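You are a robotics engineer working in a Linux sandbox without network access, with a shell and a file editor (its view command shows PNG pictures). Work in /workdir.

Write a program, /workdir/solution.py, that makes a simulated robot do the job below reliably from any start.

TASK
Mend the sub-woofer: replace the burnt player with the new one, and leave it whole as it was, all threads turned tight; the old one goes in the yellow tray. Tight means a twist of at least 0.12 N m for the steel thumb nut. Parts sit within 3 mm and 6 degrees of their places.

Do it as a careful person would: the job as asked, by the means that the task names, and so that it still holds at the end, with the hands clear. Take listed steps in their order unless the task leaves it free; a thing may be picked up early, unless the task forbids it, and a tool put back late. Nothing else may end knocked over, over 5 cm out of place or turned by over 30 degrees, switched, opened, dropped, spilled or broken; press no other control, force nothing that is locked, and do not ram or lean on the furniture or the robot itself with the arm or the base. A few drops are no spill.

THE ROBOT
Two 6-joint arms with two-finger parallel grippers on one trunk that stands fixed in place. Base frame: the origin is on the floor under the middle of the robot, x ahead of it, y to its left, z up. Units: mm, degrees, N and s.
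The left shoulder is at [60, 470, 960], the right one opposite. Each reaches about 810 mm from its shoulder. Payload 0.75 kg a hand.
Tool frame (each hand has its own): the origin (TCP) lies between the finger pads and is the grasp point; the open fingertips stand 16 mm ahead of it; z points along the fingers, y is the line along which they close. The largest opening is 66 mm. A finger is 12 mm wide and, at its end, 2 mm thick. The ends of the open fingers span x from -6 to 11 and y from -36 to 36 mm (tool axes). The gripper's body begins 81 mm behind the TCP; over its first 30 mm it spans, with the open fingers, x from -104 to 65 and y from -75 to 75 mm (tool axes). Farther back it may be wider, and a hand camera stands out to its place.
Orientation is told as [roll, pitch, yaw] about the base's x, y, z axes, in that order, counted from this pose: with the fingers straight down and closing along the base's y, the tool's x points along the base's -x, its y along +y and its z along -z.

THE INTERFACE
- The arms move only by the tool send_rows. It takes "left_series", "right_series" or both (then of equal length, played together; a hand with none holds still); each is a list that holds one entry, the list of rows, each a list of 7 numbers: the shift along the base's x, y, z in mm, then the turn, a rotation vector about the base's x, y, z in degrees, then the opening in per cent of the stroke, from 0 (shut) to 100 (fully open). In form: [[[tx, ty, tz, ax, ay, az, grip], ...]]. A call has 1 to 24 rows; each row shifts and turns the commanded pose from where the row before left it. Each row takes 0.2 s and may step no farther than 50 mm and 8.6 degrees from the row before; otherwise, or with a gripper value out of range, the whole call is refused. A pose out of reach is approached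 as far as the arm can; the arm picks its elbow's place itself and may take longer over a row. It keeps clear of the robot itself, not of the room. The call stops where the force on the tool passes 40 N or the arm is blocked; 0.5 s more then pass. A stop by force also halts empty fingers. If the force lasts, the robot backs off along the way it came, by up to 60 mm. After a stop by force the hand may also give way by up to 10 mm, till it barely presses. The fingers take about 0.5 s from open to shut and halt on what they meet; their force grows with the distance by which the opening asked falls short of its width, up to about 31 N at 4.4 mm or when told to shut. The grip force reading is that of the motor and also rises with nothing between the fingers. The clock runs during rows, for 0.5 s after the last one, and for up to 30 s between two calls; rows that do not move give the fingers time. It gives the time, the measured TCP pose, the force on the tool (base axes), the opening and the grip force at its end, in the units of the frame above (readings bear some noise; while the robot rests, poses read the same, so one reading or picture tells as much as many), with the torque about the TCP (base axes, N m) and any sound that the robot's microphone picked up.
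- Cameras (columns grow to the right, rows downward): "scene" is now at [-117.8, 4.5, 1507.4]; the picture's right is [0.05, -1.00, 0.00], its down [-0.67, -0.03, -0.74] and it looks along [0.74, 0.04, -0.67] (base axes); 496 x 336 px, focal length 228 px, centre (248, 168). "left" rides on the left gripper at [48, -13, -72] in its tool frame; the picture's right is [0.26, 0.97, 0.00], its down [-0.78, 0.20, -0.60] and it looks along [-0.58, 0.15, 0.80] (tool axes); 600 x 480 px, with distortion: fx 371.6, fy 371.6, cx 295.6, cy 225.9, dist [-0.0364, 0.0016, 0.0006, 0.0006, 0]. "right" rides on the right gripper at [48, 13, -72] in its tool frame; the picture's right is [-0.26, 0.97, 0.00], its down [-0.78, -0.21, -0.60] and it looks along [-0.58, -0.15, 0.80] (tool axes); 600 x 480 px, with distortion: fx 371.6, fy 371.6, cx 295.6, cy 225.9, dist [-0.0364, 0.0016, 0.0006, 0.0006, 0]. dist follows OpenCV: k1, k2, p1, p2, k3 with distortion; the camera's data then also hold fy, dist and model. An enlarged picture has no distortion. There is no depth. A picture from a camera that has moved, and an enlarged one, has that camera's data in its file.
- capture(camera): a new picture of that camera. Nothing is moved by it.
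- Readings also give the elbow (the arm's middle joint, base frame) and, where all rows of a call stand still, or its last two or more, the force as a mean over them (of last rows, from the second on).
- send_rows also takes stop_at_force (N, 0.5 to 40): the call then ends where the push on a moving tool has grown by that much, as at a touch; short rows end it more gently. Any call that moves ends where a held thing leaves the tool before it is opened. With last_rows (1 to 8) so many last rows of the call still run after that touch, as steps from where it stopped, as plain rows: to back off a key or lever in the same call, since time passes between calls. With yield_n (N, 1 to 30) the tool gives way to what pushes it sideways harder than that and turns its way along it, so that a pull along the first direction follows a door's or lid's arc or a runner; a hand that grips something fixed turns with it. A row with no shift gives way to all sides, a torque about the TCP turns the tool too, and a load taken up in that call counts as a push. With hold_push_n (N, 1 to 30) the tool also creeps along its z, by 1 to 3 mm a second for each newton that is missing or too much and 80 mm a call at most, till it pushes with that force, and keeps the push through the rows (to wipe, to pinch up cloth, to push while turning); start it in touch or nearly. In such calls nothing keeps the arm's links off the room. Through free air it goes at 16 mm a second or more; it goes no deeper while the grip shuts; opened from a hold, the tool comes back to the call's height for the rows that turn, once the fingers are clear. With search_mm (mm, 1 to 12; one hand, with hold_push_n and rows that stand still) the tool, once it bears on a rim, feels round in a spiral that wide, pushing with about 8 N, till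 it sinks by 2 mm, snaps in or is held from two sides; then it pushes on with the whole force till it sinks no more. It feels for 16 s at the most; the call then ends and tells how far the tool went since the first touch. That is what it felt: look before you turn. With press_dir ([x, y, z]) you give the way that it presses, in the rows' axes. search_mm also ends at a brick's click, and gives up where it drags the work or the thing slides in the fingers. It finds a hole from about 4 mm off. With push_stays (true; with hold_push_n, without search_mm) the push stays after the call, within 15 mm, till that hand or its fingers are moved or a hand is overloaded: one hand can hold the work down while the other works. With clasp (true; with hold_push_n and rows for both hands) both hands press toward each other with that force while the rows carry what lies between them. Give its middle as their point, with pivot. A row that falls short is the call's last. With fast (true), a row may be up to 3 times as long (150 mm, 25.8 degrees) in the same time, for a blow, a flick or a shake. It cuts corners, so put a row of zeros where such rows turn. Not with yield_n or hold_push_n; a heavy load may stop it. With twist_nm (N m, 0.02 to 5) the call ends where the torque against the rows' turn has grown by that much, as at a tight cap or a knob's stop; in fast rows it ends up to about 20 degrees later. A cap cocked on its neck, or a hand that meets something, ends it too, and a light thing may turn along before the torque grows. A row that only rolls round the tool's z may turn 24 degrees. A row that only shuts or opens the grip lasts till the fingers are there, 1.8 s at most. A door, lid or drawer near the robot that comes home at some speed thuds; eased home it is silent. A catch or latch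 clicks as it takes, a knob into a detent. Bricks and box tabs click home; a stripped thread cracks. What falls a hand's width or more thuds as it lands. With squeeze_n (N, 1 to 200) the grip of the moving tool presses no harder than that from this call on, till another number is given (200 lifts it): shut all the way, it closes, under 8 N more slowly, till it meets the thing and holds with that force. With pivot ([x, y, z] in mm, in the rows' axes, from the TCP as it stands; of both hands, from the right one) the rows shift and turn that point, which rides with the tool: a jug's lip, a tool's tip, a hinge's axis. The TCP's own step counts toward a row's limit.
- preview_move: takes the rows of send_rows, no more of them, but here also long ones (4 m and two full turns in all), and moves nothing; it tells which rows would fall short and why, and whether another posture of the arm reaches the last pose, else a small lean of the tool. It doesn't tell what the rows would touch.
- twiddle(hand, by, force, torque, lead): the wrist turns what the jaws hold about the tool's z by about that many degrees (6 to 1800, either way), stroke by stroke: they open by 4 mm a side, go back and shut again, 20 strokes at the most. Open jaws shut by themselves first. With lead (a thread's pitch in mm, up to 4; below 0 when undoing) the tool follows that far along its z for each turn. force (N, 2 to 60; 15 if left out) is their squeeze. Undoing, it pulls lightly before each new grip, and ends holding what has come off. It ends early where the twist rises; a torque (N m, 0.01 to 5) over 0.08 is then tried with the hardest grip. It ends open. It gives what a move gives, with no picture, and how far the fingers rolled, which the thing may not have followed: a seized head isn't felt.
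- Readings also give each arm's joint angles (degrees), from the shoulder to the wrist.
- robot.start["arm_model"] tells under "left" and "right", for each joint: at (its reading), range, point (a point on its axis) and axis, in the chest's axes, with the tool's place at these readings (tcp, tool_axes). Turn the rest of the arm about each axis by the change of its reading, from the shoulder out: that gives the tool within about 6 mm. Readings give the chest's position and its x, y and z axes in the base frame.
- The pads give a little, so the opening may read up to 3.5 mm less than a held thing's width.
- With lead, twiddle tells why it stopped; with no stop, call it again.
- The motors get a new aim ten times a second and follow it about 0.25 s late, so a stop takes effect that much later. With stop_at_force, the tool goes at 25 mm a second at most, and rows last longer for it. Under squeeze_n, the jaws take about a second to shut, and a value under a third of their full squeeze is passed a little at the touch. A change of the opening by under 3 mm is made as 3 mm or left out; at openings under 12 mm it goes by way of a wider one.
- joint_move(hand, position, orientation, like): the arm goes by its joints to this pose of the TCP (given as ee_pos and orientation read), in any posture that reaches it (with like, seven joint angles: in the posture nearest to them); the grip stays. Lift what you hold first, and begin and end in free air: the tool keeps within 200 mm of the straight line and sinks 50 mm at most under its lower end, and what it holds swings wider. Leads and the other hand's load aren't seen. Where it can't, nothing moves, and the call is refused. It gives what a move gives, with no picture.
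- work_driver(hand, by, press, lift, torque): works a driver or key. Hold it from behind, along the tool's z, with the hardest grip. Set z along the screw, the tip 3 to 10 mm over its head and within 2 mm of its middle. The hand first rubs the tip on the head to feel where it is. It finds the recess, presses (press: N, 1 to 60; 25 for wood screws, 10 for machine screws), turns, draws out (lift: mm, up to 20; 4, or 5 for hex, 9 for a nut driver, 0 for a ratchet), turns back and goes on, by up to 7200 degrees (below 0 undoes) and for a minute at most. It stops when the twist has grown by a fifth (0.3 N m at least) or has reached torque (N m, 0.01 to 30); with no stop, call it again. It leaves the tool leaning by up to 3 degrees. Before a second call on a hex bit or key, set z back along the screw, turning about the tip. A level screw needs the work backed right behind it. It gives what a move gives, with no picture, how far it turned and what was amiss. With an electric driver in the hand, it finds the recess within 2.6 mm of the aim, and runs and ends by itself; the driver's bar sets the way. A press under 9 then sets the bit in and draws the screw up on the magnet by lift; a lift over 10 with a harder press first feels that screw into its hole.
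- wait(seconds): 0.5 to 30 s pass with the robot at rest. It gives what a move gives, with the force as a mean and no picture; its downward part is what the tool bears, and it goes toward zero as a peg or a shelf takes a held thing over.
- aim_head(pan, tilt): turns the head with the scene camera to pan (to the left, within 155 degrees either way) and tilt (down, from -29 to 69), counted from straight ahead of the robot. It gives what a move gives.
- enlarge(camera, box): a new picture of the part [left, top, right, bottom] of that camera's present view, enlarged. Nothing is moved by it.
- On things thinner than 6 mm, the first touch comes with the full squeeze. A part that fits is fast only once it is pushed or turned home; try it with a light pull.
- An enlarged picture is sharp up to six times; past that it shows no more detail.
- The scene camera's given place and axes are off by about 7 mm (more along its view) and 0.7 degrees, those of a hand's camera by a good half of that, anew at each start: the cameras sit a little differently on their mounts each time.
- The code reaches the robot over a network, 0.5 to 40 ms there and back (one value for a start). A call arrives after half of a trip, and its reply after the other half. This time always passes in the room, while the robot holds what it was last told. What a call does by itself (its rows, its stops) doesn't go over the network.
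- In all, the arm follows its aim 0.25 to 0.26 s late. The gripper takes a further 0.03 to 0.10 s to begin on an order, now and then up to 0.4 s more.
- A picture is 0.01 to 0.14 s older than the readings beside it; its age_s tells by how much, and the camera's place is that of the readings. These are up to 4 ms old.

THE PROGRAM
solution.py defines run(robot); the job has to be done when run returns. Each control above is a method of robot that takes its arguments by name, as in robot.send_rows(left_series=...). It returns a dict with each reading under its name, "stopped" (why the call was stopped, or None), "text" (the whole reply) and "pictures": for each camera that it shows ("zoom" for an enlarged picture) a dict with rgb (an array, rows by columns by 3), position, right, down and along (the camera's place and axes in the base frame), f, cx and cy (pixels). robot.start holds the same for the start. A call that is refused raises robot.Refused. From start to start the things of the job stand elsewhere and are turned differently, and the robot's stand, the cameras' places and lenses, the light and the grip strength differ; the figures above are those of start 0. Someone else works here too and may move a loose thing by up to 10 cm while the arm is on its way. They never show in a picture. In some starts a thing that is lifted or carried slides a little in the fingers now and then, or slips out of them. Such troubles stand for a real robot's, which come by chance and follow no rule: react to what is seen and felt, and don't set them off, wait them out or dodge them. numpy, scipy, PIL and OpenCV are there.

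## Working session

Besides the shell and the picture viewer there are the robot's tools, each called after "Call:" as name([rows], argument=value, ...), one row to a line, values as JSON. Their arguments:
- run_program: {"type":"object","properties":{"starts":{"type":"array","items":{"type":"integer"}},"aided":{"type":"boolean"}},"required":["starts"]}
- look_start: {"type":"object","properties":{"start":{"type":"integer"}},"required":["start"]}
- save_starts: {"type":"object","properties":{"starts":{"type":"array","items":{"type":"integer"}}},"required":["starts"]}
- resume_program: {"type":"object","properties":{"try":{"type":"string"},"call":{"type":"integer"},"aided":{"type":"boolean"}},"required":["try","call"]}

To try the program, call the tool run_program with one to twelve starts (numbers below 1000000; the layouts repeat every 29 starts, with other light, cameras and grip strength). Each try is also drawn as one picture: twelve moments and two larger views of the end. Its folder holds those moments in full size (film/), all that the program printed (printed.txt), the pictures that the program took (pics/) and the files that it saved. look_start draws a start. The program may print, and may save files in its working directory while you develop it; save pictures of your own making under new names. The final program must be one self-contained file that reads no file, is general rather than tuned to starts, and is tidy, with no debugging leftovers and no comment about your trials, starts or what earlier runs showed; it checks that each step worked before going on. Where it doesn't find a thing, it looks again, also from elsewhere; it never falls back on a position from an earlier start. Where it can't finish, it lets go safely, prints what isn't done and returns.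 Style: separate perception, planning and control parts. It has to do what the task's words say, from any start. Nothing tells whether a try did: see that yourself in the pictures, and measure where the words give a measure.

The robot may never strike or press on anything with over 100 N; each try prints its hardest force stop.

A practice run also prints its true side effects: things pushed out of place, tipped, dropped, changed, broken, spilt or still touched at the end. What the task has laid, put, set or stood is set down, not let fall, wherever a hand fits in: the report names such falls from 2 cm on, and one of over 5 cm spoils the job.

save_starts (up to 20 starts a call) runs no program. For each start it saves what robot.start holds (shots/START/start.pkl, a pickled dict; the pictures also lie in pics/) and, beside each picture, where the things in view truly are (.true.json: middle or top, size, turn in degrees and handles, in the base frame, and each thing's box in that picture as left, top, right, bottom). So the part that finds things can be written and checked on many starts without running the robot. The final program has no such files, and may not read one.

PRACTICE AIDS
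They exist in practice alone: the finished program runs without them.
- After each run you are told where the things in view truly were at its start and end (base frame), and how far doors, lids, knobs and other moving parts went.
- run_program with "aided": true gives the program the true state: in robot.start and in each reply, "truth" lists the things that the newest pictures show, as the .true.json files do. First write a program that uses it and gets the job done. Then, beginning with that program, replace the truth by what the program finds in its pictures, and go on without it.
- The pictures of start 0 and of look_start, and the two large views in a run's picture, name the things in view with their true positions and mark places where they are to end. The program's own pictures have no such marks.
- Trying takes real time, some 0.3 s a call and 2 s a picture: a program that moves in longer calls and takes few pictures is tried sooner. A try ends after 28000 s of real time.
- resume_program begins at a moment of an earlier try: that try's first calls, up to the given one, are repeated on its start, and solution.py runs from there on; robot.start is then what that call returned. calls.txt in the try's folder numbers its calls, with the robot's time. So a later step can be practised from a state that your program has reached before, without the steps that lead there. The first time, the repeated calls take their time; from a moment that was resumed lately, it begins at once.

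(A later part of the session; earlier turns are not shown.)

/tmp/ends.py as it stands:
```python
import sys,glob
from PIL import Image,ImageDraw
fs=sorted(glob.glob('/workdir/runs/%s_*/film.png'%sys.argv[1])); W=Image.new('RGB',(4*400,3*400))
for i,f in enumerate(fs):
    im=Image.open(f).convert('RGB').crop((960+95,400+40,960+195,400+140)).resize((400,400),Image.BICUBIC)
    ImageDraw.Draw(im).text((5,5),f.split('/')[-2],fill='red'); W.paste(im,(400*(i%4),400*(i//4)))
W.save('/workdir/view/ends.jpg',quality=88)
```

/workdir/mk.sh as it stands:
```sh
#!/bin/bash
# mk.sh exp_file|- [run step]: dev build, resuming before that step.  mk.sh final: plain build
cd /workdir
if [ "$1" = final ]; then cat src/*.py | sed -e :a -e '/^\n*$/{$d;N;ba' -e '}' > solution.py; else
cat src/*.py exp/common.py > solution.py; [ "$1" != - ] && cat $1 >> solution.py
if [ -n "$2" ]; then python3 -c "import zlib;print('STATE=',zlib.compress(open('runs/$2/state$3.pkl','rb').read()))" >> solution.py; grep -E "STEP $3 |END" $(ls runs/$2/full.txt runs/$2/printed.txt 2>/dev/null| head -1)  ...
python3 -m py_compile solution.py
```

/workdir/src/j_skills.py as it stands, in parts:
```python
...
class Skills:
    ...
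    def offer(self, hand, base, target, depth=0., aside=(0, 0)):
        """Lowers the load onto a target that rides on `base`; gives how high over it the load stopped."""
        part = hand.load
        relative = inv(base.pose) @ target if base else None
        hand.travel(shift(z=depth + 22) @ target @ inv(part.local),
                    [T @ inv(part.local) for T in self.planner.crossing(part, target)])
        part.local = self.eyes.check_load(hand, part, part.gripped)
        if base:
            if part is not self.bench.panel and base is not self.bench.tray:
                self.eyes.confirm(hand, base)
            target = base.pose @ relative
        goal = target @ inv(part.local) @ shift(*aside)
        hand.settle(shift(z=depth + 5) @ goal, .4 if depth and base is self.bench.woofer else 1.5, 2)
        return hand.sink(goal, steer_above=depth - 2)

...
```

```bash
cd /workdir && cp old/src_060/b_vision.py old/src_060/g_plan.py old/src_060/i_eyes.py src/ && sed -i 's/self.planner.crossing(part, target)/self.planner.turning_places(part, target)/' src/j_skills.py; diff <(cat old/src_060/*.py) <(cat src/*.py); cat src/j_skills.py
```

```text
698a699
>         self.clench = (width - 9.5) * (width > 30)  # gives the full squeeze, yet pinches nothing else if the part slips
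1422c1423
<             if self.load and self.opening < self.load.width - 8:
---
>             if self.load and self.opening < self.load.width - 6:
1490c1491
<         if not self.load and not self.grip:
---
>         if not self.load and self.grip * self.STROKE / 100 < max(self.opening - 2, 1):
1926c1927
<         hand.set_grip(0)
---
>         hand.set_grip(part.clench)
2151c2152
<                 if firm > 1 and twist > (1.7 if firm == 2 else 1.1) * TIGHT:
---
>                 if firm > 1 and twist > (1.7 if firm < 5 else 1.1) * TIGHT:
# ======================================================================================
# Control: handling the parts
# ======================================================================================

STROKE_TURN = 44.  # what the fingers can turn a nut by without touching the player
TIGHT = .12  # N m


class Skills:
    def __init__(self, bench, hands, eyes, planner):
        self.bench, self.hands, self.eyes, self.planner = bench, hands, eyes, planner

    def call_hand(self, side):
        for hand in self.hands.values():
            if hand.side != side:
                hand.retire()
        return self.hands[side]

    # ---- picking and placing

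    def grasp(self, hand, part, hold):
        """Shuts the fingers on a part, with the tool at `hold` in the part's frame."""
        over = max(part.height - part.hold[2], 8)
        hand.grip = 100 * part.gape / Hand.STROKE
        hand.travel(shift(z=over + 18) @ part.pose @ hold)
        self.eyes.confirm(hand, part)
        goal, across = part.pose @ self.planner.deepened(hand.arm, part, hold), 1.3 if part.period else .8
        if part.gape < part.width + 10:
            hand.settle(shift(z=over + 4) @ goal, across, 3)
            across = 2.2
        hand.settle(goal, across, 1.2)
        hand.set_grip(part.clench)
        if not -2 < hand.opening - part.width < 4:
            hand.set_grip(part.gape)
            raise Lost(part)

    def size_up(self, hand, part, hold):
        """Measures how a part that is still standing sits in the shut fingers."""
        slid = apply(inv(hand.pose) @ part.pose, part.hold) - apply(inv(hold), part.hold)
        part.gripped = self.eyes.check_load(hand, part, shift(slid[0], 0, slid[2]) @ inv(hold), standing=True)

    def lift(self, hand, part, height):
        """Draws the grasped part straight up by a height, and takes it along."""
        if height > 0 and not hand.pull(height, 16, height + 3):
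            raise Mishap(f"the {part.name} does not come off")
        if hand.opening < part.width - 4:
            raise Lost(part)
        part.place(hand.pose @ part.gripped, hand)
        hand.load = part
        hand.rise(15)

    def pick(self, hand, part, hold):
        stance = part.leg.stance
        self.planner.shunned.append(part.pose @ stance @ hold)
        self.grasp(hand, part, stance @ hold)
        part.local = part.local @ stance
        self.size_up(hand, part, hold)
        self.lift(hand, part, part.depth + 1 if part.seated else 5)
        self.planner.shunned.pop()

    def unplug(self, hand, part, hold):
        """Pulls a push fit off. If the cabinet starts to come along, the other hand holds it down."""
        self.grasp(hand, part, hold)
        self.size_up(hand, part, hold)
        start = hand.pose
        if not hand.pull(6, 34):
            with self.held_down(hand, part):
                if not hand.pull(6, 36, 6):
                    raise Mishap(f"the {part.name} does not come off")
                hand.ease()
        self.lift(hand, part, part.depth + 1 + hand.miss(start)[2])

    @contextmanager
    def held_down(self, puller, part):
        helper = next(hand for hand in self.hands.values() if hand is not puller)
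        spot = self.planner.steadying(helper.arm, part, puller.pose)
        near, far = shift(z=10) @ spot, shift(z=10) @ spot @ shift(z=-110)
        helper.grip = 0.
        helper.travel(far)
        try:
            helper.glide(near)
            helper.free_lag = gap(helper.aim, helper.read)
            if abs(helper.sink(spot)) > 5:
                raise Mishap("the sub-woofer's top was not felt")
            helper.bear_down(28)
            yield
        finally:
            helper.lift_off(near)
            helper.glide(far)
            helper.restate_aim()
            helper.grip = 100.
            helper.retire()

    def offer(self, hand, base, target, depth=0., aside=(0, 0)):
        """Lowers the load onto a target that rides on `base`; gives how high over it the load stopped."""
        part = hand.load
        relative = inv(base.pose) @ target if base else None
        hand.travel(shift(z=depth + 22) @ target @ inv(part.local),
                    [T @ inv(part.local) for T in self.planner.turning_places(part, target)])
        part.local = self.eyes.check_load(hand, part, part.gripped)
        if base:
            if part is not self.bench.panel and base is not self.bench.tray:
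                self.eyes.confirm(hand, base)
            target = base.pose @ relative
        goal = target @ inv(part.local) @ shift(*aside)
        hand.settle(shift(z=depth + 5) @ goal, .4 if depth and base is self.bench.woofer else 1.5, 2)
        return hand.sink(goal, steer_above=depth - 2)

    def mate(self, part, places, depth, play):
        """Lowers a part onto its mates till it is within `play` of one of its places; gives the hand."""
        woofer = self.bench.woofer
        hand, target = self.bring(part, lambda: woofer.pose @ np.array(places), loosen=self.unplug)
        place = inv(woofer.pose) @ target
        for aside in ((0, 0), (0, 0), (1.5, 0), (-1.5, 0), (0, 1.2), (0, -1.2))[:4 if part.period else 6]:
            if self.offer(hand, woofer, woofer.pose @ place, depth, aside) < play:
                return hand
            hand.rise(depth + 5)
        self.put_aside(part)
        raise Mishap(f"the {part.name} does not go into its place")

    def push_home(self, hand, part, spot):
        """Presses on a spot of a part with the shut fingertips; tells whether it is home."""
        tools = part.pose @ grasps(part)[0]
        goal = pose(tools[np.abs(hand.arm.roll(tools)).argmin(), :3, :3], apply(part.pose, spot)) @ shift(-2, 0, -TIP)
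        hand.grip = 0.
        hand.travel(shift(z=20) @ goal)
        hand.settle(shift(z=6) @ goal, 1.5, 2)
        hand.sink(goal)
        home = hand.press(33) or hand.miss(goal)[2] > -1
        hand.rise(25)
        return home

    def let_go(self, hand, part):
        hand.set_grip(part.gape)
        hand.rise(max(part.height - part.hold[2], 8) + 20)

    def release(self, hand, carrier):
        part = hand.load
        hand.ease(0)
        part.place(level(part.pose), carrier)
        hand.load = None
        self.let_go(hand, part)
        if tilt(hand.pose) < 165:
            self.eyes.look_at(hand, apply(part.pose, part.height * UP), 160)

    def bring(self, part, goals, prices=0., loosen=None):
        """Gets a part into a hand that can put it at one of the goals(); gives the hand and that goal."""
        for _ in range(4):
            leg = self.planner.leg(part, goals(), prices)
            hand = self.call_hand(leg.side)
            if part.carrier is None:
                self.eyes.locate(hand, part)
                leg = self.planner.leg(part, goals(), prices)
                hand = self.call_hand(leg.side)
            if not part.held:
                part.leg = leg
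                (loosen if part.seated and loosen else self.pick)(hand, part, leg.grasp)
                leg = self.planner.leg(part, goals(), prices)
            if leg.last:
                return hand, leg.target
            self.set_down(hand, None, leg.target)
        raise Mishap(f"the {part.name} could not be passed on")

    def set_down(self, hand, base, target):
        part = hand.load
        if abs(self.offer(hand, base, target, base.height if base is self.bench.tray else 0)) > 7.5:
            raise Mishap(f"the place for the {part.name} is not free")
        self.release(hand, base if base is self.bench.woofer else None)
        self.eyes.confirm(hand, part)

    def put_aside(self, part):
        """Sets a held part down on the nearest free place of the table."""
        spots = self.planner.free_spots(part, range(0, 360, 20), 15, 20)
        hand, spot = self.bring(part, lambda: spots, [norm(gap(spot, part.pose)[:2]) / 10 for spot in spots])
        self.set_down(hand, None, spot)

    # ---- the sub-woofer as a whole

    def slide(self, goal):
        """Slides the closed sub-woofer over the table by the ring of its port."""
        woofer = self.bench.woofer
        side, hold = self.planner.slide(goal)
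        hand = self.call_hand(side)
        self.grasp(hand, woofer, hold)
        hold = inv(woofer.pose) @ hand.pose
        try:
            hand.ease()
            hand.drag(goal @ hold)
            hand.ease()
        finally:
            self.eyes.calibration.move_box(hand.pose @ inv(hold))
        hand.set_grip(woofer.gape)
        hand.rise(35)
        self.eyes.inspect(hand)

    # ---- threads

    @staticmethod
    def on_stud(nut, angle, hold):
        """The tool's pose on a nut that is turned by an angle. The fingertips stay low as the nut rises."""
        return shift(z=-1 - .6 * nut.proud) @ nut.pose @ spin(angle) @ hold

    def spin_nut(self, hand, nut, hold, turns):
        """Turns a nut on its stud, below zero downward; stops early where it gets tight."""
        angle = np.sign(turns) * STROKE_TURN
        for count in range(round(180 * turns / angle)):
            hand.stroke(angle, self.on_stud(nut, angle / 2, hold), 2)
            self.bench.seat(nut, np.clip(nut.proud + THREAD_PITCH * angle / 180, 0, THREAD_LENGTH))
            if hand.opening < nut.width - 4:
                self.grasp(hand, nut, spin(angle / 2) @ hold)
                hand.ease()
            if count % 3 == 2:
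                self.eyes.sight(hand)
            if angle < 0 and hand.twist > TIGHT and hand.wind(0, TIGHT) > TIGHT:
                return self.bench.seat(nut)

    def unscrew(self, hand, nut, hold):
        """Turns a nut till it comes off its stud, and lifts it."""
        self.grasp(hand, nut, spin(STROKE_TURN / 2) @ hold)
        hand.ease()
        self.spin_nut(hand, nut, hold, max((THREAD_LENGTH - nut.proud) / THREAD_PITCH, .25))
        for _ in range(10):
            start = hand.pose
            if hand.pull(3, 9):
                nut.local = shift(z=-hand.miss(start)[2]) @ nut.local @ spin(STROKE_TURN / 2)
                self.size_up(hand, nut, hold)
                return self.lift(hand, nut, nut.depth + 1)
            self.spin_nut(hand, nut, hold, .5)
        raise Mishap(f"the {nut.name} does not come off")

    def start_nut(self, nut):
        """Sets a nut on its stud and turns it till the thread holds; gives the hand and its grasp."""
        places = [shift(z=THREAD_LENGTH) @ nut.seat @ spin(angle - STROKE_TURN / 2) for angle in (0, 180)]
        hand = self.mate(nut, places, nut.depth - THREAD_LENGTH, 2.5)
        hand.load = None
        self.bench.seat(nut, THREAD_LENGTH)
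        hold = min(grasps(nut)[0], key=lambda hold: norm(gap(nut.pose @ hold, hand.pose)))
        for _ in range(3):
            hand.ease()
            self.spin_nut(hand, nut, hold, -2)
            start = hand.pose
            if not hand.pull(3, 8):
                return hand, hold
            hand.sink(start)
            self.bench.seat(nut, THREAD_LENGTH)
        raise Mishap(f"the {nut.name} does not catch its thread")

    def tighten(self, hand, nut, hold):
        """Turns a nut down in small steps till it has taken more than the twist asked for in several strokes,
        and gives the last twist. These strokes are shorter, as a tight nut draws the fingers toward the player."""
        firm, step, steps = 0, STROKE_TURN / 5, 5
        for count in range(40):
            hand.stroke(-steps * step, self.on_stud(nut, STROKE_TURN / 2 - steps * step, hold), shares=())
            twist, steps = 0., 4
            for _ in range(steps):
                twist = max(twist, hand.wind(step, 1.1 * TIGHT))
                if firm > 1 and twist > (1.7 if firm < 5 else 1.1) * TIGHT:
                    return twist
            firm += twist > 1.1 * TIGHT
            if count % 4 == 3:
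                self.eyes.sight(hand)
        raise Mishap(f"the {nut.name} does not get tight")
```

```bash
cd /workdir && cat src/k_job.py
```

```text
# ======================================================================================
# The job
# ======================================================================================

ATTEMPTS = 8


class Job:
    def __init__(self, robot):
        arms = {side: Kinematics(robot.start, side) for side in ("left", "right")}
        calibration = Calibration(arms, shift(z=TABLE_GUESS))
        self.bench = Bench(calibration)
        self.hands = {side: Hand(robot, side, calibration) for side in arms}
        self.eyes = Eyes(robot, self.bench, self.hands, calibration)
        self.planner = Planner(self.bench, arms)
        self.skills = Skills(self.bench, self.hands, self.eyes, self.planner)
        self.home = None

    def steps(self):
        bench = self.bench
        first, second = bench.nuts
        return [("find the things", self.survey, ()),
                ("bring the sub-woofer within reach", self.make_room, ()),
                *[(f"pull off {knob.name}", self.park, (knob,)) for knob in bench.knobs],
                ("lift off the face panel", self.park, (bench.panel,)),
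                *[(f"undo {nut.name}", self.remove_nut, (nut, rest)) for nut, rest in zip(bench.nuts, NUT_RESTS)],
                ("lift off the clamp frame", self.remove_frame, ()),
                ("put the burnt player in the tray", self.discard, ()),
                ("put in the new player", self.insert, (bench.new,)),
                ("put back the clamp frame", self.insert, (bench.frame,)),
                (f"screw on {first.name}", self.screw_on, (first, False)),
                (f"screw on {second.name}", self.screw_on, (second, True)),
                *[(f"tighten {nut.name}", self.screw_on, (nut, True)) for nut in bench.nuts],
                ("press the face panel home", self.push_on, (bench.panel, (12, 0, 32))),
                *[(f"press {knob.name} home", self.push_on, (knob, knob.height * UP)) for knob in bench.knobs],
                ("slide the sub-woofer back", self.slide_back, ())]

    def attempt(self, step, *arguments):
        """Does a step; after a mishap it backs off, looks for what has gone, and tries again."""
        trouble = None
        for _ in range(ATTEMPTS):
            try:
                if trouble:
                    print(f"Trying again: {trouble}.")
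                    for hand in self.hands.values():
                        hand.withdraw()
                if isinstance(trouble, Lost):
                    self.eyes.find_again(trouble.part)
                return step(*arguments)
            except Mishap as mishap:
                trouble = mishap
        raise trouble

    def give_up(self):
        """Sets down what is held, and takes the hands clear."""
        for hand in self.hands.values():
            with suppress(Mishap):
                hand.withdraw()
                if hand.load:
                    self.skills.put_aside(hand.load)
            with suppress(Mishap):
                hand.retire()

    # ---- the steps

    def survey(self):
        self.eyes.survey()
        self.home = self.bench.woofer.pose

    def make_room(self):
        woofer = self.bench.woofer
        self.eyes.review(woofer.pose[:3, 3])
        for slack in np.linspace(EASY_SLACK, LEAST_SLACK + 12, 4):
            with suppress(NoRoom):
                place = self.unhindered(lambda: self.planner.working_place(slack))
                return self.skills.slide(place) if norm(gap(place, woofer.pose)) > 5 else None
        raise NoRoom("the sub-woofer can't be brought within reach")

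    def unhindered(self, plan):
        """Books places by a plan. If only the new player stands in its way, that is moved aside."""
        new = self.bench.new
        self.planner.booked.clear()
        if new.carrier is not None:
            return plan()
        with suppress(NoRoom):
            return plan()
        place, new.local = new.local, None
        try:
            result = plan()
        finally:
            new.local = place
        spots = self.planner.free_spots(new, range(0, 360, 30), 20, 20)
        self.lay(new, None, spots, [max(350 - norm(gap(spot, self.bench.woofer.pose)[:2]), 0) / 3 for spot in spots])
        return result

    def lay(self, part, base, places, prices=0., loosen=None):
        hand, target = self.skills.bring(part, lambda: base.pose @ np.array(places) if base else places, prices, loosen)
        self.skills.set_down(hand, base, target)
        return hand

    def park(self, part):
        """Pulls a push fit off and lays it on the table, leaving room for the face panel."""
        def book():
            return [self.planner.book(other) for other in dict.fromkeys((self.bench.panel, part))][-1]

        if not self.bench.on_table(part):
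            self.eyes.review(self.unhindered(book)[:3, 3])
            self.lay(part, None, [self.unhindered(book)], loosen=self.skills.unplug)

    def remove_nut(self, nut, rest):
        places = [shift(*rest, DECK) @ spin(angle) for angle in (-90, 90)]
        self.lay(nut, self.bench.woofer, places, loosen=self.skills.unscrew)

    def remove_frame(self):
        if not self.bench.on_table(self.bench.frame):
            self.lay(self.bench.frame, self.bench.woofer, FRAME_RESTS)

    def discard(self):
        old, tray, angles = self.bench.old, self.bench.tray, grid((0, 180), (0, -15, 15, -30, 30))
        self.eyes.review(tray.pose[:3, 3])
        hand = self.lay(old, tray, [shift(z=TRAY_FLOOR) @ spin(angle) for angle in angles.sum(1)], np.abs(angles[:, 1]))
        self.eyes.locate(hand, tray)
        corners = apply(inv(tray.pose) @ old.pose, np.concatenate(old.shape.corners))
        if (np.abs(corners[:, :2]) > tray.half + 5).any():
            raise Mishap("the burnt player is not in the tray")

    def insert(self, part):
        if not part.seated:
            places = [part.seat @ spin(angle) for angle in range(0, 360, part.period)]
            hand = self.skills.mate(part, places, part.depth, 2)
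            self.skills.release(hand, self.bench.woofer)
            self.check_seat(hand, part)

    def push_on(self, part, spot):
        """Presses a push fit home: in the grip, and if that is not enough, with the fingertips on a spot."""
        with suppress(NoRoom):
            self.park(part)  # where an earlier attempt has gone wrong
        if part is self.bench.panel and not part.held:  # it hides the sub-woofer from the hand that carries it
            self.eyes.inspect(self.skills.call_hand(self.planner.worker))
        hand = self.skills.mate(part, [part.seat], part.depth, 5)
        home = hand.press(26)
        self.skills.release(hand, self.bench.woofer)
        self.check_seat(hand, part)
        if not home and not self.skills.push_home(hand, part, spot):
            raise Mishap(f"the {part.name} does not go home")

    def check_seat(self, hand, part):
        if part is self.bench.panel:
            self.bench.seat(part)
        self.eyes.confirm(hand, part)
        error = self.bench.off_seat(part)
        aside = norm(error[:2]) + min(error[2], 0) / 2  # a slanting view mixes up height and place
        if aside > 2.5 or abs(error[2]) > 5 or part.period and abs(wrap(error[5], part.period)) > 5:
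            raise Mishap(f"the {part.name} does not sit in its place")
        self.bench.seat(part)

    def screw_on(self, nut, tight):
        skills = self.skills
        if nut.seated:
            leg = self.planner.leg(nut, [nut.pose])
            hand, hold = skills.call_hand(leg.side), leg.grasp
            skills.grasp(hand, nut, spin(-STROKE_TURN / 2) @ hold)
            hand.ease()
        else:
            hand, hold = skills.start_nut(nut)
        if nut.proud:
            skills.spin_nut(hand, nut, hold, -nut.proud / THREAD_PITCH)
        if tight:
            print(f"Tightened {nut.name} to {skills.tighten(hand, nut, hold):.2f} N m.")
        skills.let_go(hand, nut)

    def slide_back(self):
        if norm(gap(self.home, self.bench.woofer.pose)) > 15:
            self.eyes.review(self.home[:3, 3])
            self.skills.slide(self.home)
        for hand in self.hands.values():
            hand.retire()


def run(robot):
    job = Job(robot)
    steps = job.steps()
    for index, (_, step, arguments) in enumerate(steps):
        try:
            job.attempt(step, *arguments)
        except Exception as trouble:
            job.give_up()
            print(f"Stopped: {trouble}. Not done: {'; '.join(name for name, _, _ in steps[index:])}.")
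            return
    print("The sub-woofer is mended.")
```

```bash
cd /workdir && ./mk.sh final && cp solution.py old/final_065.py && cp -r src old/src_065 && wc -l solution.py
```

```text
2349 solution.py
```

Call:
run_program(starts=[4002,4004,4006,4008,4010,4012,4014,4016,4018,4020,4022,4024])

```text
start 4002: the program ran to its end; ended at 2001 s after 1304 calls; force stops 0; side effects: none; picture: runs/065_start4002/film.png
truly, at the start (base frame, mm): new player middle [597.0, -63.0, 756.0], turned 128.0 degrees; sub-woofer face panel middle [495.0, 100.0, 870.0], turned -90.0 degrees; black control knob middle [419.0, 138.0, 890.0], turned -90.0 degrees; black control knob middle [455.0, 138.0, 890.0], turned -90.0 degrees; black control knob middle [491.0, 138.0, 890.0], turned -90.0 degrees; burnt player middle [465.0, 62.0, 866.0], turned -90.0 degrees; yellow tray top [383.0, -103.0, 744.0], turned 105.0 degrees; small sub-woofer middle [495.0, 100.0, 817.0], turned -90.0 degrees; yellow tray middle [383.0, -103.0, 751.0], turned 105.0 degrees
truly, at the end (base frame, mm): new player middle [461.0, 75.0, 866.0], turned -97.0 degrees; clamp frame middle [461.0, 75.0, 861.0], turned -96.0 degrees; sub-woofer face panel middle [495.0, 109.0, 870.0], turned -97.0 degrees; black control knob middle [424.0, 155.0, 890.0], turned -121.0 degrees; black control knob middle [460.0, 151.0, 890.0], turned -97.0 degrees; black control knob middle [496.0, 147.0, 890.0], turned -98.0 degrees; burnt player middle [378.0, -103.0, 760.0], turned -165.0 degrees; yellow tray top [383.0, -103.0, 744.0], turned 105.0 degrees; yellow audio lead middle [383.0, 652.0, 742.0]; rear right speaker middle [575.0, 475.0, 792.0], turned -90.0 degrees
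Trying again: the face panel is not where it was expected.
Trying again: the new player does not sit in its place.
Tightened thumb nut 2 to 0.16 N m.
Tightened thumb nut 1 to 0.24 N m.
Tightened thumb nut 2 to 0.27 N m.
The sub-woofer is mended.

start 4004: the program ran to its end; ended at 1965 s after 1320 calls; force stops 0; side effects: none; picture: runs/065_start4004/film.png
truly, at the start (base frame, mm): new player middle [457.0, -60.0, 756.0], turned -125.0 degrees; sub-woofer face panel middle [495.0, 100.0, 870.0], turned -90.0 degrees; black control knob middle [419.0, 138.0, 890.0], turned -90.0 degrees; black control knob middle [455.0, 138.0, 890.0], turned -90.0 degrees; black control knob middle [491.0, 138.0, 890.0], turned -90.0 degrees; burnt player middle [465.0, 62.0, 866.0], turned -90.0 degrees; yellow tray top [342.0, -100.0, 744.0], turned -79.0 degrees; yellow tray middle [342.0, -100.0, 751.0], turned -79.0 degrees; small sub-woofer middle [495.0, 100.0, 817.0], turned -90.0 degrees
truly, at the end (base frame, mm): new player middle [464.0, 72.0, 866.0], turned -94.0 degrees; clamp frame middle [463.0, 72.0, 861.0], turned -94.0 degrees; sub-woofer face panel middle [497.0, 107.0, 870.0], turned -94.0 degrees; black control knob middle [424.0, 151.0, 890.0], turned -95.0 degrees; black control knob middle [460.0, 148.0, 890.0], turned -152.0 degrees; black control knob middle [496.0, 146.0, 890.0], turned -101.0 degrees; burnt player middle [338.0, -99.0, 760.0], turned -168.0 degrees; yellow tray top [342.0, -100.0, 744.0], turned -79.0 degrees; yellow audio lead middle [383.0, 652.0, 742.0]; rear right speaker middle [575.0, 475.0, 792.0], turned -90.0 degrees
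Tightened thumb nut 2 to 0.17 N m.
Tightened thumb nut 1 to 0.21 N m.
Tightened thumb nut 2 to 0.26 N m.
Trying again: the knob 2 is not where it was expected.
The sub-woofer is mended.

start 4006: the program ran to its end; ended at 1834 s after 1238 calls; force stops 0; side effects: none; picture: runs/065_start4006/film.png
truly, at the start (base frame, mm): new player middle [510.0, -63.0, 756.0], turned -149.0 degrees; sub-woofer face panel middle [495.0, 100.0, 870.0], turned -90.0 degrees; black control knob middle [419.0, 138.0, 890.0], turned -90.0 degrees; black control knob middle [455.0, 138.0, 890.0], turned -90.0 degrees; black control knob middle [491.0, 138.0, 890.0], turned -90.0 degrees; burnt player middle [465.0, 62.0, 866.0], turned -90.0 degrees; yellow tray top [320.0, -114.0, 744.0], turned -87.0 degrees; yellow tray middle [320.0, -114.0, 751.0], turned -87.0 degrees; small sub-woofer middle [495.0, 100.0, 817.0], turned -90.0 degrees
truly, at the end (base frame, mm): new player middle [464.0, 75.0, 866.0], turned -95.0 degrees; clamp frame middle [464.0, 75.0, 861.0], turned -95.0 degrees; sub-woofer face panel middle [497.0, 109.0, 870.0], turned -95.0 degrees; black control knob middle [425.0, 154.0, 890.0], turned -96.0 degrees; black control knob middle [461.0, 151.0, 890.0], turned -96.0 degrees; black control knob middle [497.0, 148.0, 890.0], turned -98.0 degrees; burnt player middle [320.0, -117.0, 760.0], turned -178.0 degrees; yellow tray top [320.0, -114.0, 744.0], turned -87.0 degrees; yellow audio lead middle [382.0, 653.0, 742.0]; rear right speaker middle [575.0, 475.0, 792.0], turned -90.0 degrees
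Tightened thumb nut 2 to 0.15 N m.
Tightened thumb nut 1 to 0.28 N m.
Tightened thumb nut 2 to 0.22 N m.
The sub-woofer is mended.

start 4008: the program ran to its end; ended at 1862 s after 1220 calls; force stops 0; side effects: none; picture: runs/065_start4008/film.png
truly, at the start (base frame, mm): new player middle [496.0, -46.0, 756.0], turned -176.0 degrees; sub-woofer face panel middle [445.0, 100.0, 870.0], turned -90.0 degrees; black control knob middle [369.0, 138.0, 890.0], turned -90.0 degrees; black control knob middle [405.0, 138.0, 890.0], turned -90.0 degrees; black control knob middle [441.0, 138.0, 890.0], turned -90.0 degrees; burnt player middle [415.0, 62.0, 866.0], turned -90.0 degrees; yellow tray top [363.0, -86.0, 744.0], turned -121.0 degrees; small sub-woofer middle [445.0, 100.0, 817.0], turned -90.0 degrees; yellow tray middle [363.0, -86.0, 751.0], turned -121.0 degrees; sub-woofer leaflet middle [718.0, 199.0, 873.0], turned -98.0 degrees; rear right speaker middle [525.0, 475.0, 792.0], turned -90.0 degrees
truly, at the end (base frame, mm): new player middle [414.0, 68.0, 866.0], turned -94.0 degrees; clamp frame middle [413.0, 69.0, 861.0], turned -94.0 degrees; sub-woofer face panel middle [447.0, 103.0, 870.0], turned -94.0 degrees; black control knob middle [374.0, 147.0, 890.0], turned -94.0 degrees; black control knob middle [410.0, 144.0, 890.0], turned -95.0 degrees; black control knob middle [445.0, 141.0, 890.0], turned -94.0 degrees; burnt player middle [364.0, -86.0, 760.0], turned 164.0 degrees; yellow tray top [363.0, -86.0, 744.0], turned -121.0 degrees; rear right speaker middle [525.0, 475.0, 792.0], turned -90.0 degrees; yellow audio lead middle [333.0, 652.0, 742.0]; front right speaker middle [525.0, 570.0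, 792.0], turned -90.0 degrees; red audio lead middle [405.0, 665.0, 743.0]
Tightened thumb nut 2 to 0.15 N m.
Tightened thumb nut 1 to 0.24 N m.
Tightened thumb nut 2 to 0.23 N m.
The sub-woofer is mended.

start 4010: the program ran to its end; ended at 1831 s after 1196 calls; force stops 0; side effects: none; picture: runs/065_start4010/film.png
truly, at the start (base frame, mm): new player middle [544.0, -45.0, 756.0], turned 45.0 degrees; sub-woofer face panel middle [495.0, 100.0, 870.0], turned -90.0 degrees; burnt player middle [465.0, 62.0, 866.0], turned -90.0 degrees; yellow tray top [311.0, -96.0, 744.0], turned -96.0 degrees; purple jack plug middle [330.0, 764.0, 746.0], turned -180.0 degrees; yellow jack plug middle [365.0, 763.0, 746.0], turned -178.0 degrees; yellow jack plug middle [400.0, 763.0, 746.0], turned -1.0 degrees; yellow tray middle [311.0, -96.0, 751.0], turned -96.0 degrees; yellow audio lead middle [383.0, 652.0, 742.0]; red jack plug middle [437.0, 763.0, 746.0], turned -180.0 degrees; red jack plug middle [473.0, 763.0, 746.0], turned -1.0 degrees; red audio lead middle [455.0, 665.0, 743.0]; test player middle [575.0, 683.0, 777.0], turned -90.0 degrees; small sub-woofer middle [495.0, 100.0, 817.0], turned -90.0 degrees; test amplifier middle [575.0, 888.0, 777.0], turned -90.0 degrees; front right speaker middle [575.0, 570.0, 792.0], turned -90.0 degrees
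truly, at the end (base frame, mm): new player middle [458.0, 74.0, 866.0], turned -96.0 degrees; clamp frame middle [457.0, 74.0, 861.0], turned -96.0 degrees; sub-woofer face panel middle [492.0, 108.0, 870.0], turned -96.0 degrees; black control knob middle [421.0, 154.0, 890.0], turned -96.0 degrees; black control knob middle [456.0, 150.0, 890.0], turned -96.0 degrees; black control knob middle [492.0, 146.0, 890.0], turned -97.0 degrees; burnt player middle [309.0, -99.0, 760.0], turned 173.0 degrees; yellow tray top [311.0, -97.0, 744.0], turned -96.0 degrees; yellow audio lead middle [383.0, 652.0, 742.0]; rear right speaker middle [575.0, 475.0, 792.0], turned -90.0 degrees
Tightened thumb nut 2 to 0.16 N m.
Tightened thumb nut 1 to 0.25 N m.
Tightened thumb nut 2 to 0.23 N m.
The sub-woofer is mended.

start 4012: the program ran to its end; ended at 2188 s after 1449 calls; force stops 0; side effects: none; picture: runs/065_start4012/film.png
truly, at the start (base frame, mm): new player middle [605.0, -58.0, 756.0], turned -8.0 degrees; sub-woofer face panel middle [445.0, 50.0, 870.0], turned -90.0 degrees; black control knob middle [369.0, 88.0, 890.0], turned -90.0 degrees; black control knob middle [405.0, 88.0, 890.0], turned -90.0 degrees; black control knob middle [441.0, 88.0, 890.0], turned -90.0 degrees; burnt player middle [415.0, 12.0, 866.0], turned -90.0 degrees; yellow tray top [382.0, -148.0, 744.0], turned 13.0 degrees; yellow tray middle [382.0, -148.0, 751.0], turned 13.0 degrees; small sub-woofer middle [445.0, 50.0, 817.0], turned -90.0 degrees
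truly, at the end (base frame, mm): new player middle [416.0, 25.0, 866.0], turned -96.0 degrees; clamp frame middle [415.0, 25.0, 861.0], turned 84.0 degrees; sub-woofer face panel middle [450.0, 59.0, 870.0], turned -96.0 degrees; black control knob middle [379.0, 105.0, 890.0], turned -97.0 degrees; black control knob middle [414.0, 101.0, 890.0], turned -97.0 degrees; black control knob middle [450.0, 97.0, 890.0], turned -98.0 degrees; burnt player middle [382.0, -151.0, 760.0], turned -78.0 degrees; yellow tray top [382.0, -148.0, 744.0], turned 13.0 degrees; yellow audio lead middle [333.0, 602.0, 742.0]; rear right speaker middle [525.0, 425.0, 792.0], turned -90.0 degrees; front right speaker middle [525.0, 520.0, 792.0], turned -90.0 degrees; red audio lead middle [405.0, 615.0, 743.0]; purple jack plug middle [280.0, 714.0, 746.0], turned -180.0 degrees
Trying again: the clamp frame is not where it was expected.
Trying again: the clamp frame is not where it was expected.
Tightened thumb nut 2 to 0.16 N m.
Tightened thumb nut 1 to 0.23 N m.
Tightened thumb nut 2 to 0.21 N m.
The sub-woofer is mended.

start 4014: the program ran to its end; ended at 1916 s after 1217 calls; force stops 0; side effects: none; picture: runs/065_start4014/film.png
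truly, at the start (base frame, mm): new player middle [308.0, 212.0, 756.0], turned 142.0 degrees; clamp frame middle [365.0, 12.0, 861.0], turned -90.0 degrees; sub-woofer face panel middle [395.0, 50.0, 870.0], turned -90.0 degrees; black control knob middle [319.0, 88.0, 890.0], turned -90.0 degrees; black control knob middle [355.0, 88.0, 890.0], turned -90.0 degrees; black control knob middle [391.0, 88.0, 890.0], turned -90.0 degrees; burnt player middle [365.0, 12.0, 866.0], turned -90.0 degrees; yellow tray top [373.0, -155.0, 744.0], turned -142.0 degrees; small sub-woofer middle [395.0, 50.0, 817.0], turned -90.0 degrees; yellow tray middle [373.0, -155.0, 751.0], turned -142.0 degrees; rear right speaker middle [475.0, 425.0, 792.0], turned -90.0 degrees
truly, at the end (base frame, mm): new player middle [373.0, 7.0, 866.0], turned -84.0 degrees; clamp frame middle [372.0, 7.0, 861.0], turned -84.0 degrees; sub-woofer face panel middle [399.0, 48.0, 870.0], turned -84.0 degrees; black control knob middle [319.0, 78.0, 890.0], turned -111.0 degrees; black control knob middle [355.0, 81.0, 890.0], turned -84.0 degrees; black control knob middle [391.0, 85.0, 890.0], turned -111.0 degrees; burnt player middle [376.0, -154.0, 760.0], turned -52.0 degrees; yellow tray top [373.0, -155.0, 744.0], turned -142.0 degrees; rear right speaker middle [475.0, 425.0, 792.0], turned -90.0 degrees; front right speaker middle [475.0, 520.0, 792.0], turned -90.0 degrees; yellow audio lead middle [283.0, 602.0, 742.0]; red audio lead middle [355.0, 615.0, 743.0]; test player middle [475.0, 633.0, 777.0], turned -90.0 degrees; yellow jack plug middle [265.0, 713.0, 746.0], turned -178.0 degrees; purple jack plug middle [230.0, 714.0, 746.0], turned -180.0 degrees; yellow jack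 plug middle [300.0, 713.0, 746.0], turned -1.0 degrees
Tightened thumb nut 2 to 0.15 N m.
Tightened thumb nut 1 to 0.29 N m.
Tightened thumb nut 2 to 0.21 N m.
Trying again: the face panel is not where it was expected.
The sub-woofer is mended.

start 4016: the program ran to its end; ended at 1320 s after 554 calls; force stops 0; side effects: sub cabinet was pushed out of place; picture: runs/065_start4016/film.png
truly, at the start (base frame, mm): new player middle [524.0, -43.0, 756.0], turned -144.0 degrees; sub-woofer face panel middle [545.0, 150.0, 870.0], turned -90.0 degrees; black control knob middle [469.0, 188.0, 890.0], turned -90.0 degrees; black control knob middle [505.0, 188.0, 890.0], turned -90.0 degrees; black control knob middle [541.0, 188.0, 890.0], turned -90.0 degrees; burnt player middle [515.0, 112.0, 866.0], turned -90.0 degrees; yellow tray top [382.0, -22.0, 744.0], turned 85.0 degrees; yellow tray middle [382.0, -22.0, 751.0], turned 85.0 degrees; small sub-woofer middle [545.0, 150.0, 817.0], turned -90.0 degrees
truly, at the end (base frame, mm): new player middle [524.0, -43.0, 756.0], turned -144.0 degrees; clamp frame middle [448.0, 158.0, 861.0], turned -83.0 degrees; steel thumb nut middle [394.0, 153.0, 871.0], turned -83.0 degrees; steel thumb nut middle [500.0, 165.0, 871.0], turned -83.0 degrees; sub-woofer face panel middle [431.0, 452.0, 758.0], turned 94.0 degrees; burnt player middle [448.0, 158.0, 866.0], turned -83.0 degrees; yellow tray top [382.0, -22.0, 744.0], turned 85.0 degrees; small sub-woofer middle [473.0, 200.0, 817.0], turned -83.0 degrees
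Trying again: the face panel is not where it was expected.
Trying again: the face panel was not found.
Trying again: the face panel is not where it was expected.
Trying again: the face panel was not found.
Trying again: the face panel is not where it was expected.
Trying again: the face panel was not found.
Trying again: the face panel is not where it was expected.
Stopped: the face panel was not found. Not done: lift off the face panel; undo thumb nut 1; undo thumb nut 2; lift off the clamp frame; put the burnt player in the tray; put in the new player; put back the clamp frame; screw on thumb nut 1; screw on thumb nut 2; tighten thumb nut 1; tighten thumb nut 2; press the face panel home; press knob 1 home; press knob 2 home; press knob 3 home; slide the sub-woofer back.

start 4018: the program ran to its end; ended at 1927 s after 1223 calls; force stops 0; side effects: none; picture: runs/065_start4018/film.png
truly, at the start (base frame, mm): new player middle [442.0, -141.0, 756.0], turned -19.0 degrees; sub-woofer face panel middle [445.0, 50.0, 870.0], turned -90.0 degrees; black control knob middle [369.0, 88.0, 890.0], turned -90.0 degrees; black control knob middle [405.0, 88.0, 890.0], turned -90.0 degrees; black control knob middle [441.0, 88.0, 890.0], turned -90.0 degrees; burnt player middle [415.0, 12.0, 866.0], turned -90.0 degrees; yellow tray top [304.0, -154.0, 744.0], turned -79.0 degrees; yellow tray middle [304.0, -154.0, 751.0], turned -79.0 degrees; small sub-woofer middle [445.0, 50.0, 817.0], turned -90.0 degrees
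truly, at the end (base frame, mm): new player middle [416.0, 24.0, 866.0], turned -96.0 degrees; clamp frame middle [415.0, 25.0, 861.0], turned -96.0 degrees; sub-woofer face panel middle [450.0, 59.0, 870.0], turned -96.0 degrees; black control knob middle [378.0, 104.0, 890.0], turned -96.0 degrees; black control knob middle [414.0, 101.0, 890.0], turned -99.0 degrees; black control knob middle [450.0, 97.0, 890.0], turned -96.0 degrees; burnt player middle [300.0, -156.0, 760.0], turned -169.0 degrees; yellow tray top [304.0, -154.0, 744.0], turned -79.0 degrees; yellow audio lead middle [333.0, 602.0, 742.0]; rear right speaker middle [525.0, 425.0, 792.0], turned -90.0 degrees; front right speaker middle [525.0, 520.0, 792.0], turned -90.0 degrees; red audio lead middle [405.0, 615.0, 743.0]; yellow tray middle [304.0, -154.0, 751.0], turned -79.0 degrees
Tightened thumb nut 2 to 0.17 N m.
Tightened thumb nut 1 to 0.23 N m.
Tightened thumb nut 2 to 0.23 N m.
The sub-woofer is mended.

start 4020: the program ran to its end; ended at 2116 s after 1355 calls; force stops 0; side effects: none; picture: runs/065_start4020/film.png
truly, at the start (base frame, mm): new player middle [550.0, -161.0, 756.0], turned -137.0 degrees; sub-woofer face panel middle [445.0, 0.0, 870.0], turned -90.0 degrees; black control knob middle [369.0, 38.0, 890.0], turned -90.0 degrees; black control knob middle [405.0, 38.0, 890.0], turned -90.0 degrees; black control knob middle [441.0, 38.0, 890.0], turned -90.0 degrees; burnt player middle [415.0, -38.0, 866.0], turned -90.0 degrees; yellow tray top [341.0, -204.0, 744.0], turned -88.0 degrees; small sub-woofer middle [445.0, 0.0, 817.0], turned -90.0 degrees; yellow tray middle [341.0, -204.0, 751.0], turned -88.0 degrees
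truly, at the end (base frame, mm): new player middle [418.0, -43.0, 866.0], turned -86.0 degrees; clamp frame middle [417.0, -42.0, 861.0], turned -86.0 degrees; sub-woofer face panel middle [445.0, -3.0, 870.0], turned -86.0 degrees; black control knob middle [366.0, 29.0, 890.0], turned -89.0 degrees; black control knob middle [402.0, 32.0, 890.0], turned -87.0 degrees; black control knob middle [438.0, 34.0, 890.0], turned -86.0 degrees; burnt player middle [338.0, -204.0, 760.0], turned 4.0 degrees; yellow tray top [341.0, -204.0, 744.0], turned -88.0 degrees; yellow audio lead middle [332.0, 553.0, 742.0]; red audio lead middle [405.0, 565.0, 743.0]; front right speaker middle [525.0, 470.0, 792.0], turned -90.0 degrees; rear right speaker middle [525.0, 375.0, 792.0], turned -90.0 degrees; purple jack plug middle [280.0, 664.0, 746.0], turned -180.0 degrees; yellow tray middle [341.0, -204.0, 751.0], turned -88.0 degrees; yellow jack plug middle [314.0, 664.0, 746.0], turned -178.0 degrees; yellow jack plug middle [350.0, 664.0, 746.0], turned -1.0 degrees
Trying again: the new player does not go into its place.
Tightened thumb nut 2 to 0.17 N m.
Tightened thumb nut 1 to 0.21 N m.
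Tightened thumb nut 2 to 0.20 N m.
The sub-woofer is mended.

start 4022: the program ran to its end; ended at 2146 s after 1403 calls; force stops 0; side effects: none; picture: runs/065_start4022/film.png
truly, at the start (base frame, mm): new player middle [482.0, -47.0, 756.0], turned 79.0 degrees; sub-woofer face panel middle [495.0, 100.0, 870.0], turned -90.0 degrees; black control knob middle [419.0, 138.0, 890.0], turned -90.0 degrees; black control knob middle [455.0, 138.0, 890.0], turned -90.0 degrees; black control knob middle [491.0, 138.0, 890.0], turned -90.0 degrees; burnt player middle [465.0, 62.0, 866.0], turned -90.0 degrees; yellow tray top [354.0, -91.0, 744.0], turned -111.0 degrees; yellow tray middle [354.0, -91.0, 751.0], turned -111.0 degrees; small sub-woofer middle [495.0, 100.0, 817.0], turned -90.0 degrees
truly, at the end (base frame, mm): new player middle [462.0, 75.0, 866.0], turned -96.0 degrees; clamp frame middle [461.0, 76.0, 861.0], turned 84.0 degrees; sub-woofer face panel middle [495.0, 110.0, 870.0], turned -96.0 degrees; black control knob middle [459.0, 152.0, 890.0], turned -98.0 degrees; black control knob middle [495.0, 149.0, 890.0], turned -98.0 degrees; burnt player middle [355.0, -92.0, 760.0], turned 174.0 degrees; yellow tray top [354.0, -91.0, 744.0], turned -111.0 degrees; yellow audio lead middle [383.0, 652.0, 742.0]; rear right speaker middle [575.0, 475.0, 792.0], turned -90.0 degrees
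Trying again: the clamp frame is not where it was expected.
Trying again: something is in the way of the left hand.
Trying again: something is in the way of the left hand.
Trying again: something is in the way of the left hand.
Trying again: something is in the way of the left hand.
Trying again: something is in the way of the left hand.
Trying again: something is in the way of the left hand.
Tightened thumb nut 2 to 0.14 N m.
Tightened thumb nut 1 to 0.25 N m.
Tightened thumb nut 2 to 0.21 N m.
The sub-woofer is mended.

start 4024: the program ran to its end; ended at 2096 s after 1366 calls; force stops 0; side effects: none; picture: runs/065_start4024/film.png
truly, at the start (base frame, mm): new player middle [500.0, -146.0, 756.0], turned 23.0 degrees; sub-woofer face panel middle [445.0, 0.0, 870.0], turned -90.0 degrees; black control knob middle [369.0, 38.0, 890.0], turned -90.0 degrees; black control knob middle [405.0, 38.0, 890.0], turned -90.0 degrees; black control knob middle [441.0, 38.0, 890.0], turned -90.0 degrees; burnt player middle [415.0, -38.0, 866.0], turned -90.0 degrees; yellow tray top [330.0, -199.0, 744.0], turned -79.0 degrees; small sub-woofer middle [445.0, 0.0, 817.0], turned -90.0 degrees; yellow tray middle [330.0, -199.0, 751.0], turned -79.0 degrees
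truly, at the end (base frame, mm): new player middle [416.0, -41.0, 866.0], turned -87.0 degrees; clamp frame middle [415.0, -41.0, 861.0], turned -87.0 degrees; sub-woofer face panel middle [444.0, -1.0, 870.0], turned -86.0 degrees; black control knob middle [365.0, 32.0, 890.0], turned -88.0 degrees; black control knob middle [401.0, 34.0, 890.0], turned -85.0 degrees; black control knob middle [437.0, 36.0, 890.0], turned -131.0 degrees; burnt player middle [334.0, -198.0, 760.0], turned 12.0 degrees; yellow tray top [330.0, -199.0, 744.0], turned -79.0 degrees; yellow audio lead middle [333.0, 552.0, 742.0]; red audio lead middle [405.0, 565.0, 743.0]; front right speaker middle [525.0, 470.0, 792.0], turned -90.0 degrees; rear right speaker middle [525.0, 375.0, 792.0], turned -90.0 degrees; purple jack plug middle [280.0, 664.0, 746.0], turned -180.0 degrees; yellow tray middle [330.0, -199.0, 751.0], turned -79.0 degrees; yellow jack plug middle [315.0, 663.0, 746.0], turned -178.0 degrees; yellow jack plug middle [350.0, 663.0, 746.0], turned -1.0 degrees
Trying again: stopped in row 2 (left hand): the held thing left the tool; the commanded pose is now the measured one.
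Tightened thumb nut 2 to 0.16 N m.
Tightened thumb nut 1 to 0.25 N m.
Tightened thumb nut 2 to 0.17 N m.
Trying again: the knob 3 is not where it was expected.
The sub-woofer is mended.
```

```bash
cd /workdir; python3 /tmp/ends.py 065; ls runs/065_start4016 runs/065_start4016/film; ls runs/065_start4016/pics | tail -5
```

```text
runs/065_start4016:
calls.txt
film
film.png
pics
printed.txt
solution.py

runs/065_start4016/film:
00_0s.png
01_134s.png
02_447s.png
03_515s.png
04_706s.png
05_901s.png
06_930s.png
07_1068s.png
08_1148s.png
09_1162s.png
10_1176s.png
11_1320s.png
596_left.png
599_right.json
599_right.png
603_left.json
603_left.png
```

View /workdir/view/ends.jpg

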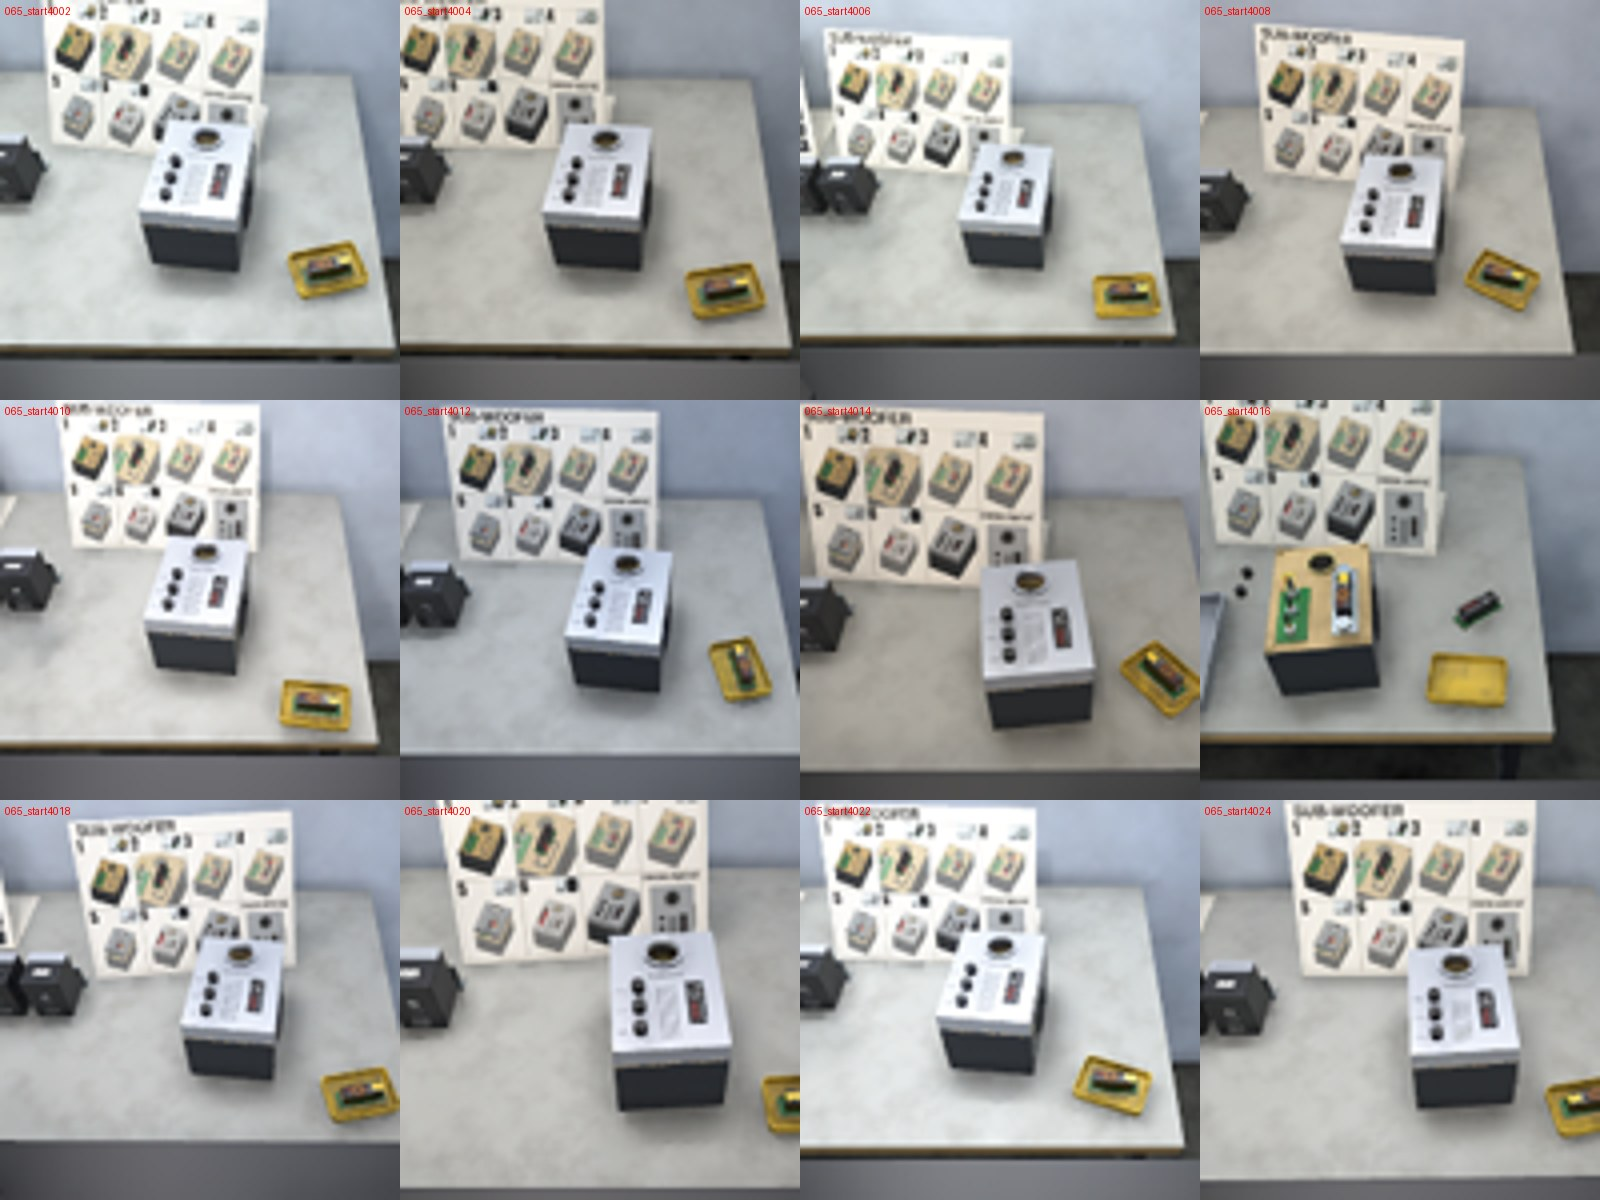

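```bash
cd /workdir && head -c 600 runs/065_start4016/calls.txt; echo; grep -n -i "left the tool" runs/065_start40*/calls.txt | cut -c1-260 | head -20; cat tools/r.sh; ls /tmp/*.py | head -50
```

```text
1 0.8 s joint_move
2 4.1 s send_rows
3 4.9 s joint_move
4 8.8 s send_rows
5 10.0 s aim_head
6 10.0 s capture
7 10.1 s enlarge
8 11.3 s capture
9 11.4 s enlarge
10 15.5 s send_rows
11 15.5 s capture
12 16.5 s send_rows
13 16.5 s capture
14 17.5 s send_rows
15 17.5 s capture
16 20.4 s send_rows
17 20.4 s capture
18 25.4 s send_rows
19 25.4 s capture
20 31.8 s send_rows
21 31.8 s capture
22 37.0 s send_rows
23 37.0 s capture
24 41.1 s send_rows
25 41.2 s capture
26 46.8 s send_rows
27 52.2 s send_rows
28 52.2 s capture
29 53.1 s send_rows
30 53.2 s capture
31 54.1 s send_rows
32 54.2 s capture
33
#!/bin/bash
awk -v a=$2 -v b=$3 '$1>=a&&$1<=b' runs/$1/rows.txt | sed -E 's/ +/ /g; s/\[ /[/g; s/ \]/]/g; s/ Tz [-.0-9]*//; s/ lag \[([^ ]+ [^ ]+ [^ ]+)[^]]*\]/ lag \1/; s/\(left hand\).*//; s/\(right hand\).*//' | cut -c1-${4:-170}
/tmp/a.py
/tmp/b.py
/tmp/e.py
/tmp/ends.py
/tmp/f.py
/tmp/g.py
/tmp/h.py
/tmp/k.py
/tmp/l.py
/tmp/p1.py
/tmp/p2.py
/tmp/p3.py
/tmp/p4.py
/tmp/p5.py
/tmp/p6.py
/tmp/p7.py
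/tmp/p8.py
/tmp/r.py
/tmp/sim2d.py
/tmp/t.py
/tmp/t1.py
/tmp/t2.py
/tmp/t3.py
/tmp/t4.py
/tmp/t5.py
/tmp/t6.py
```

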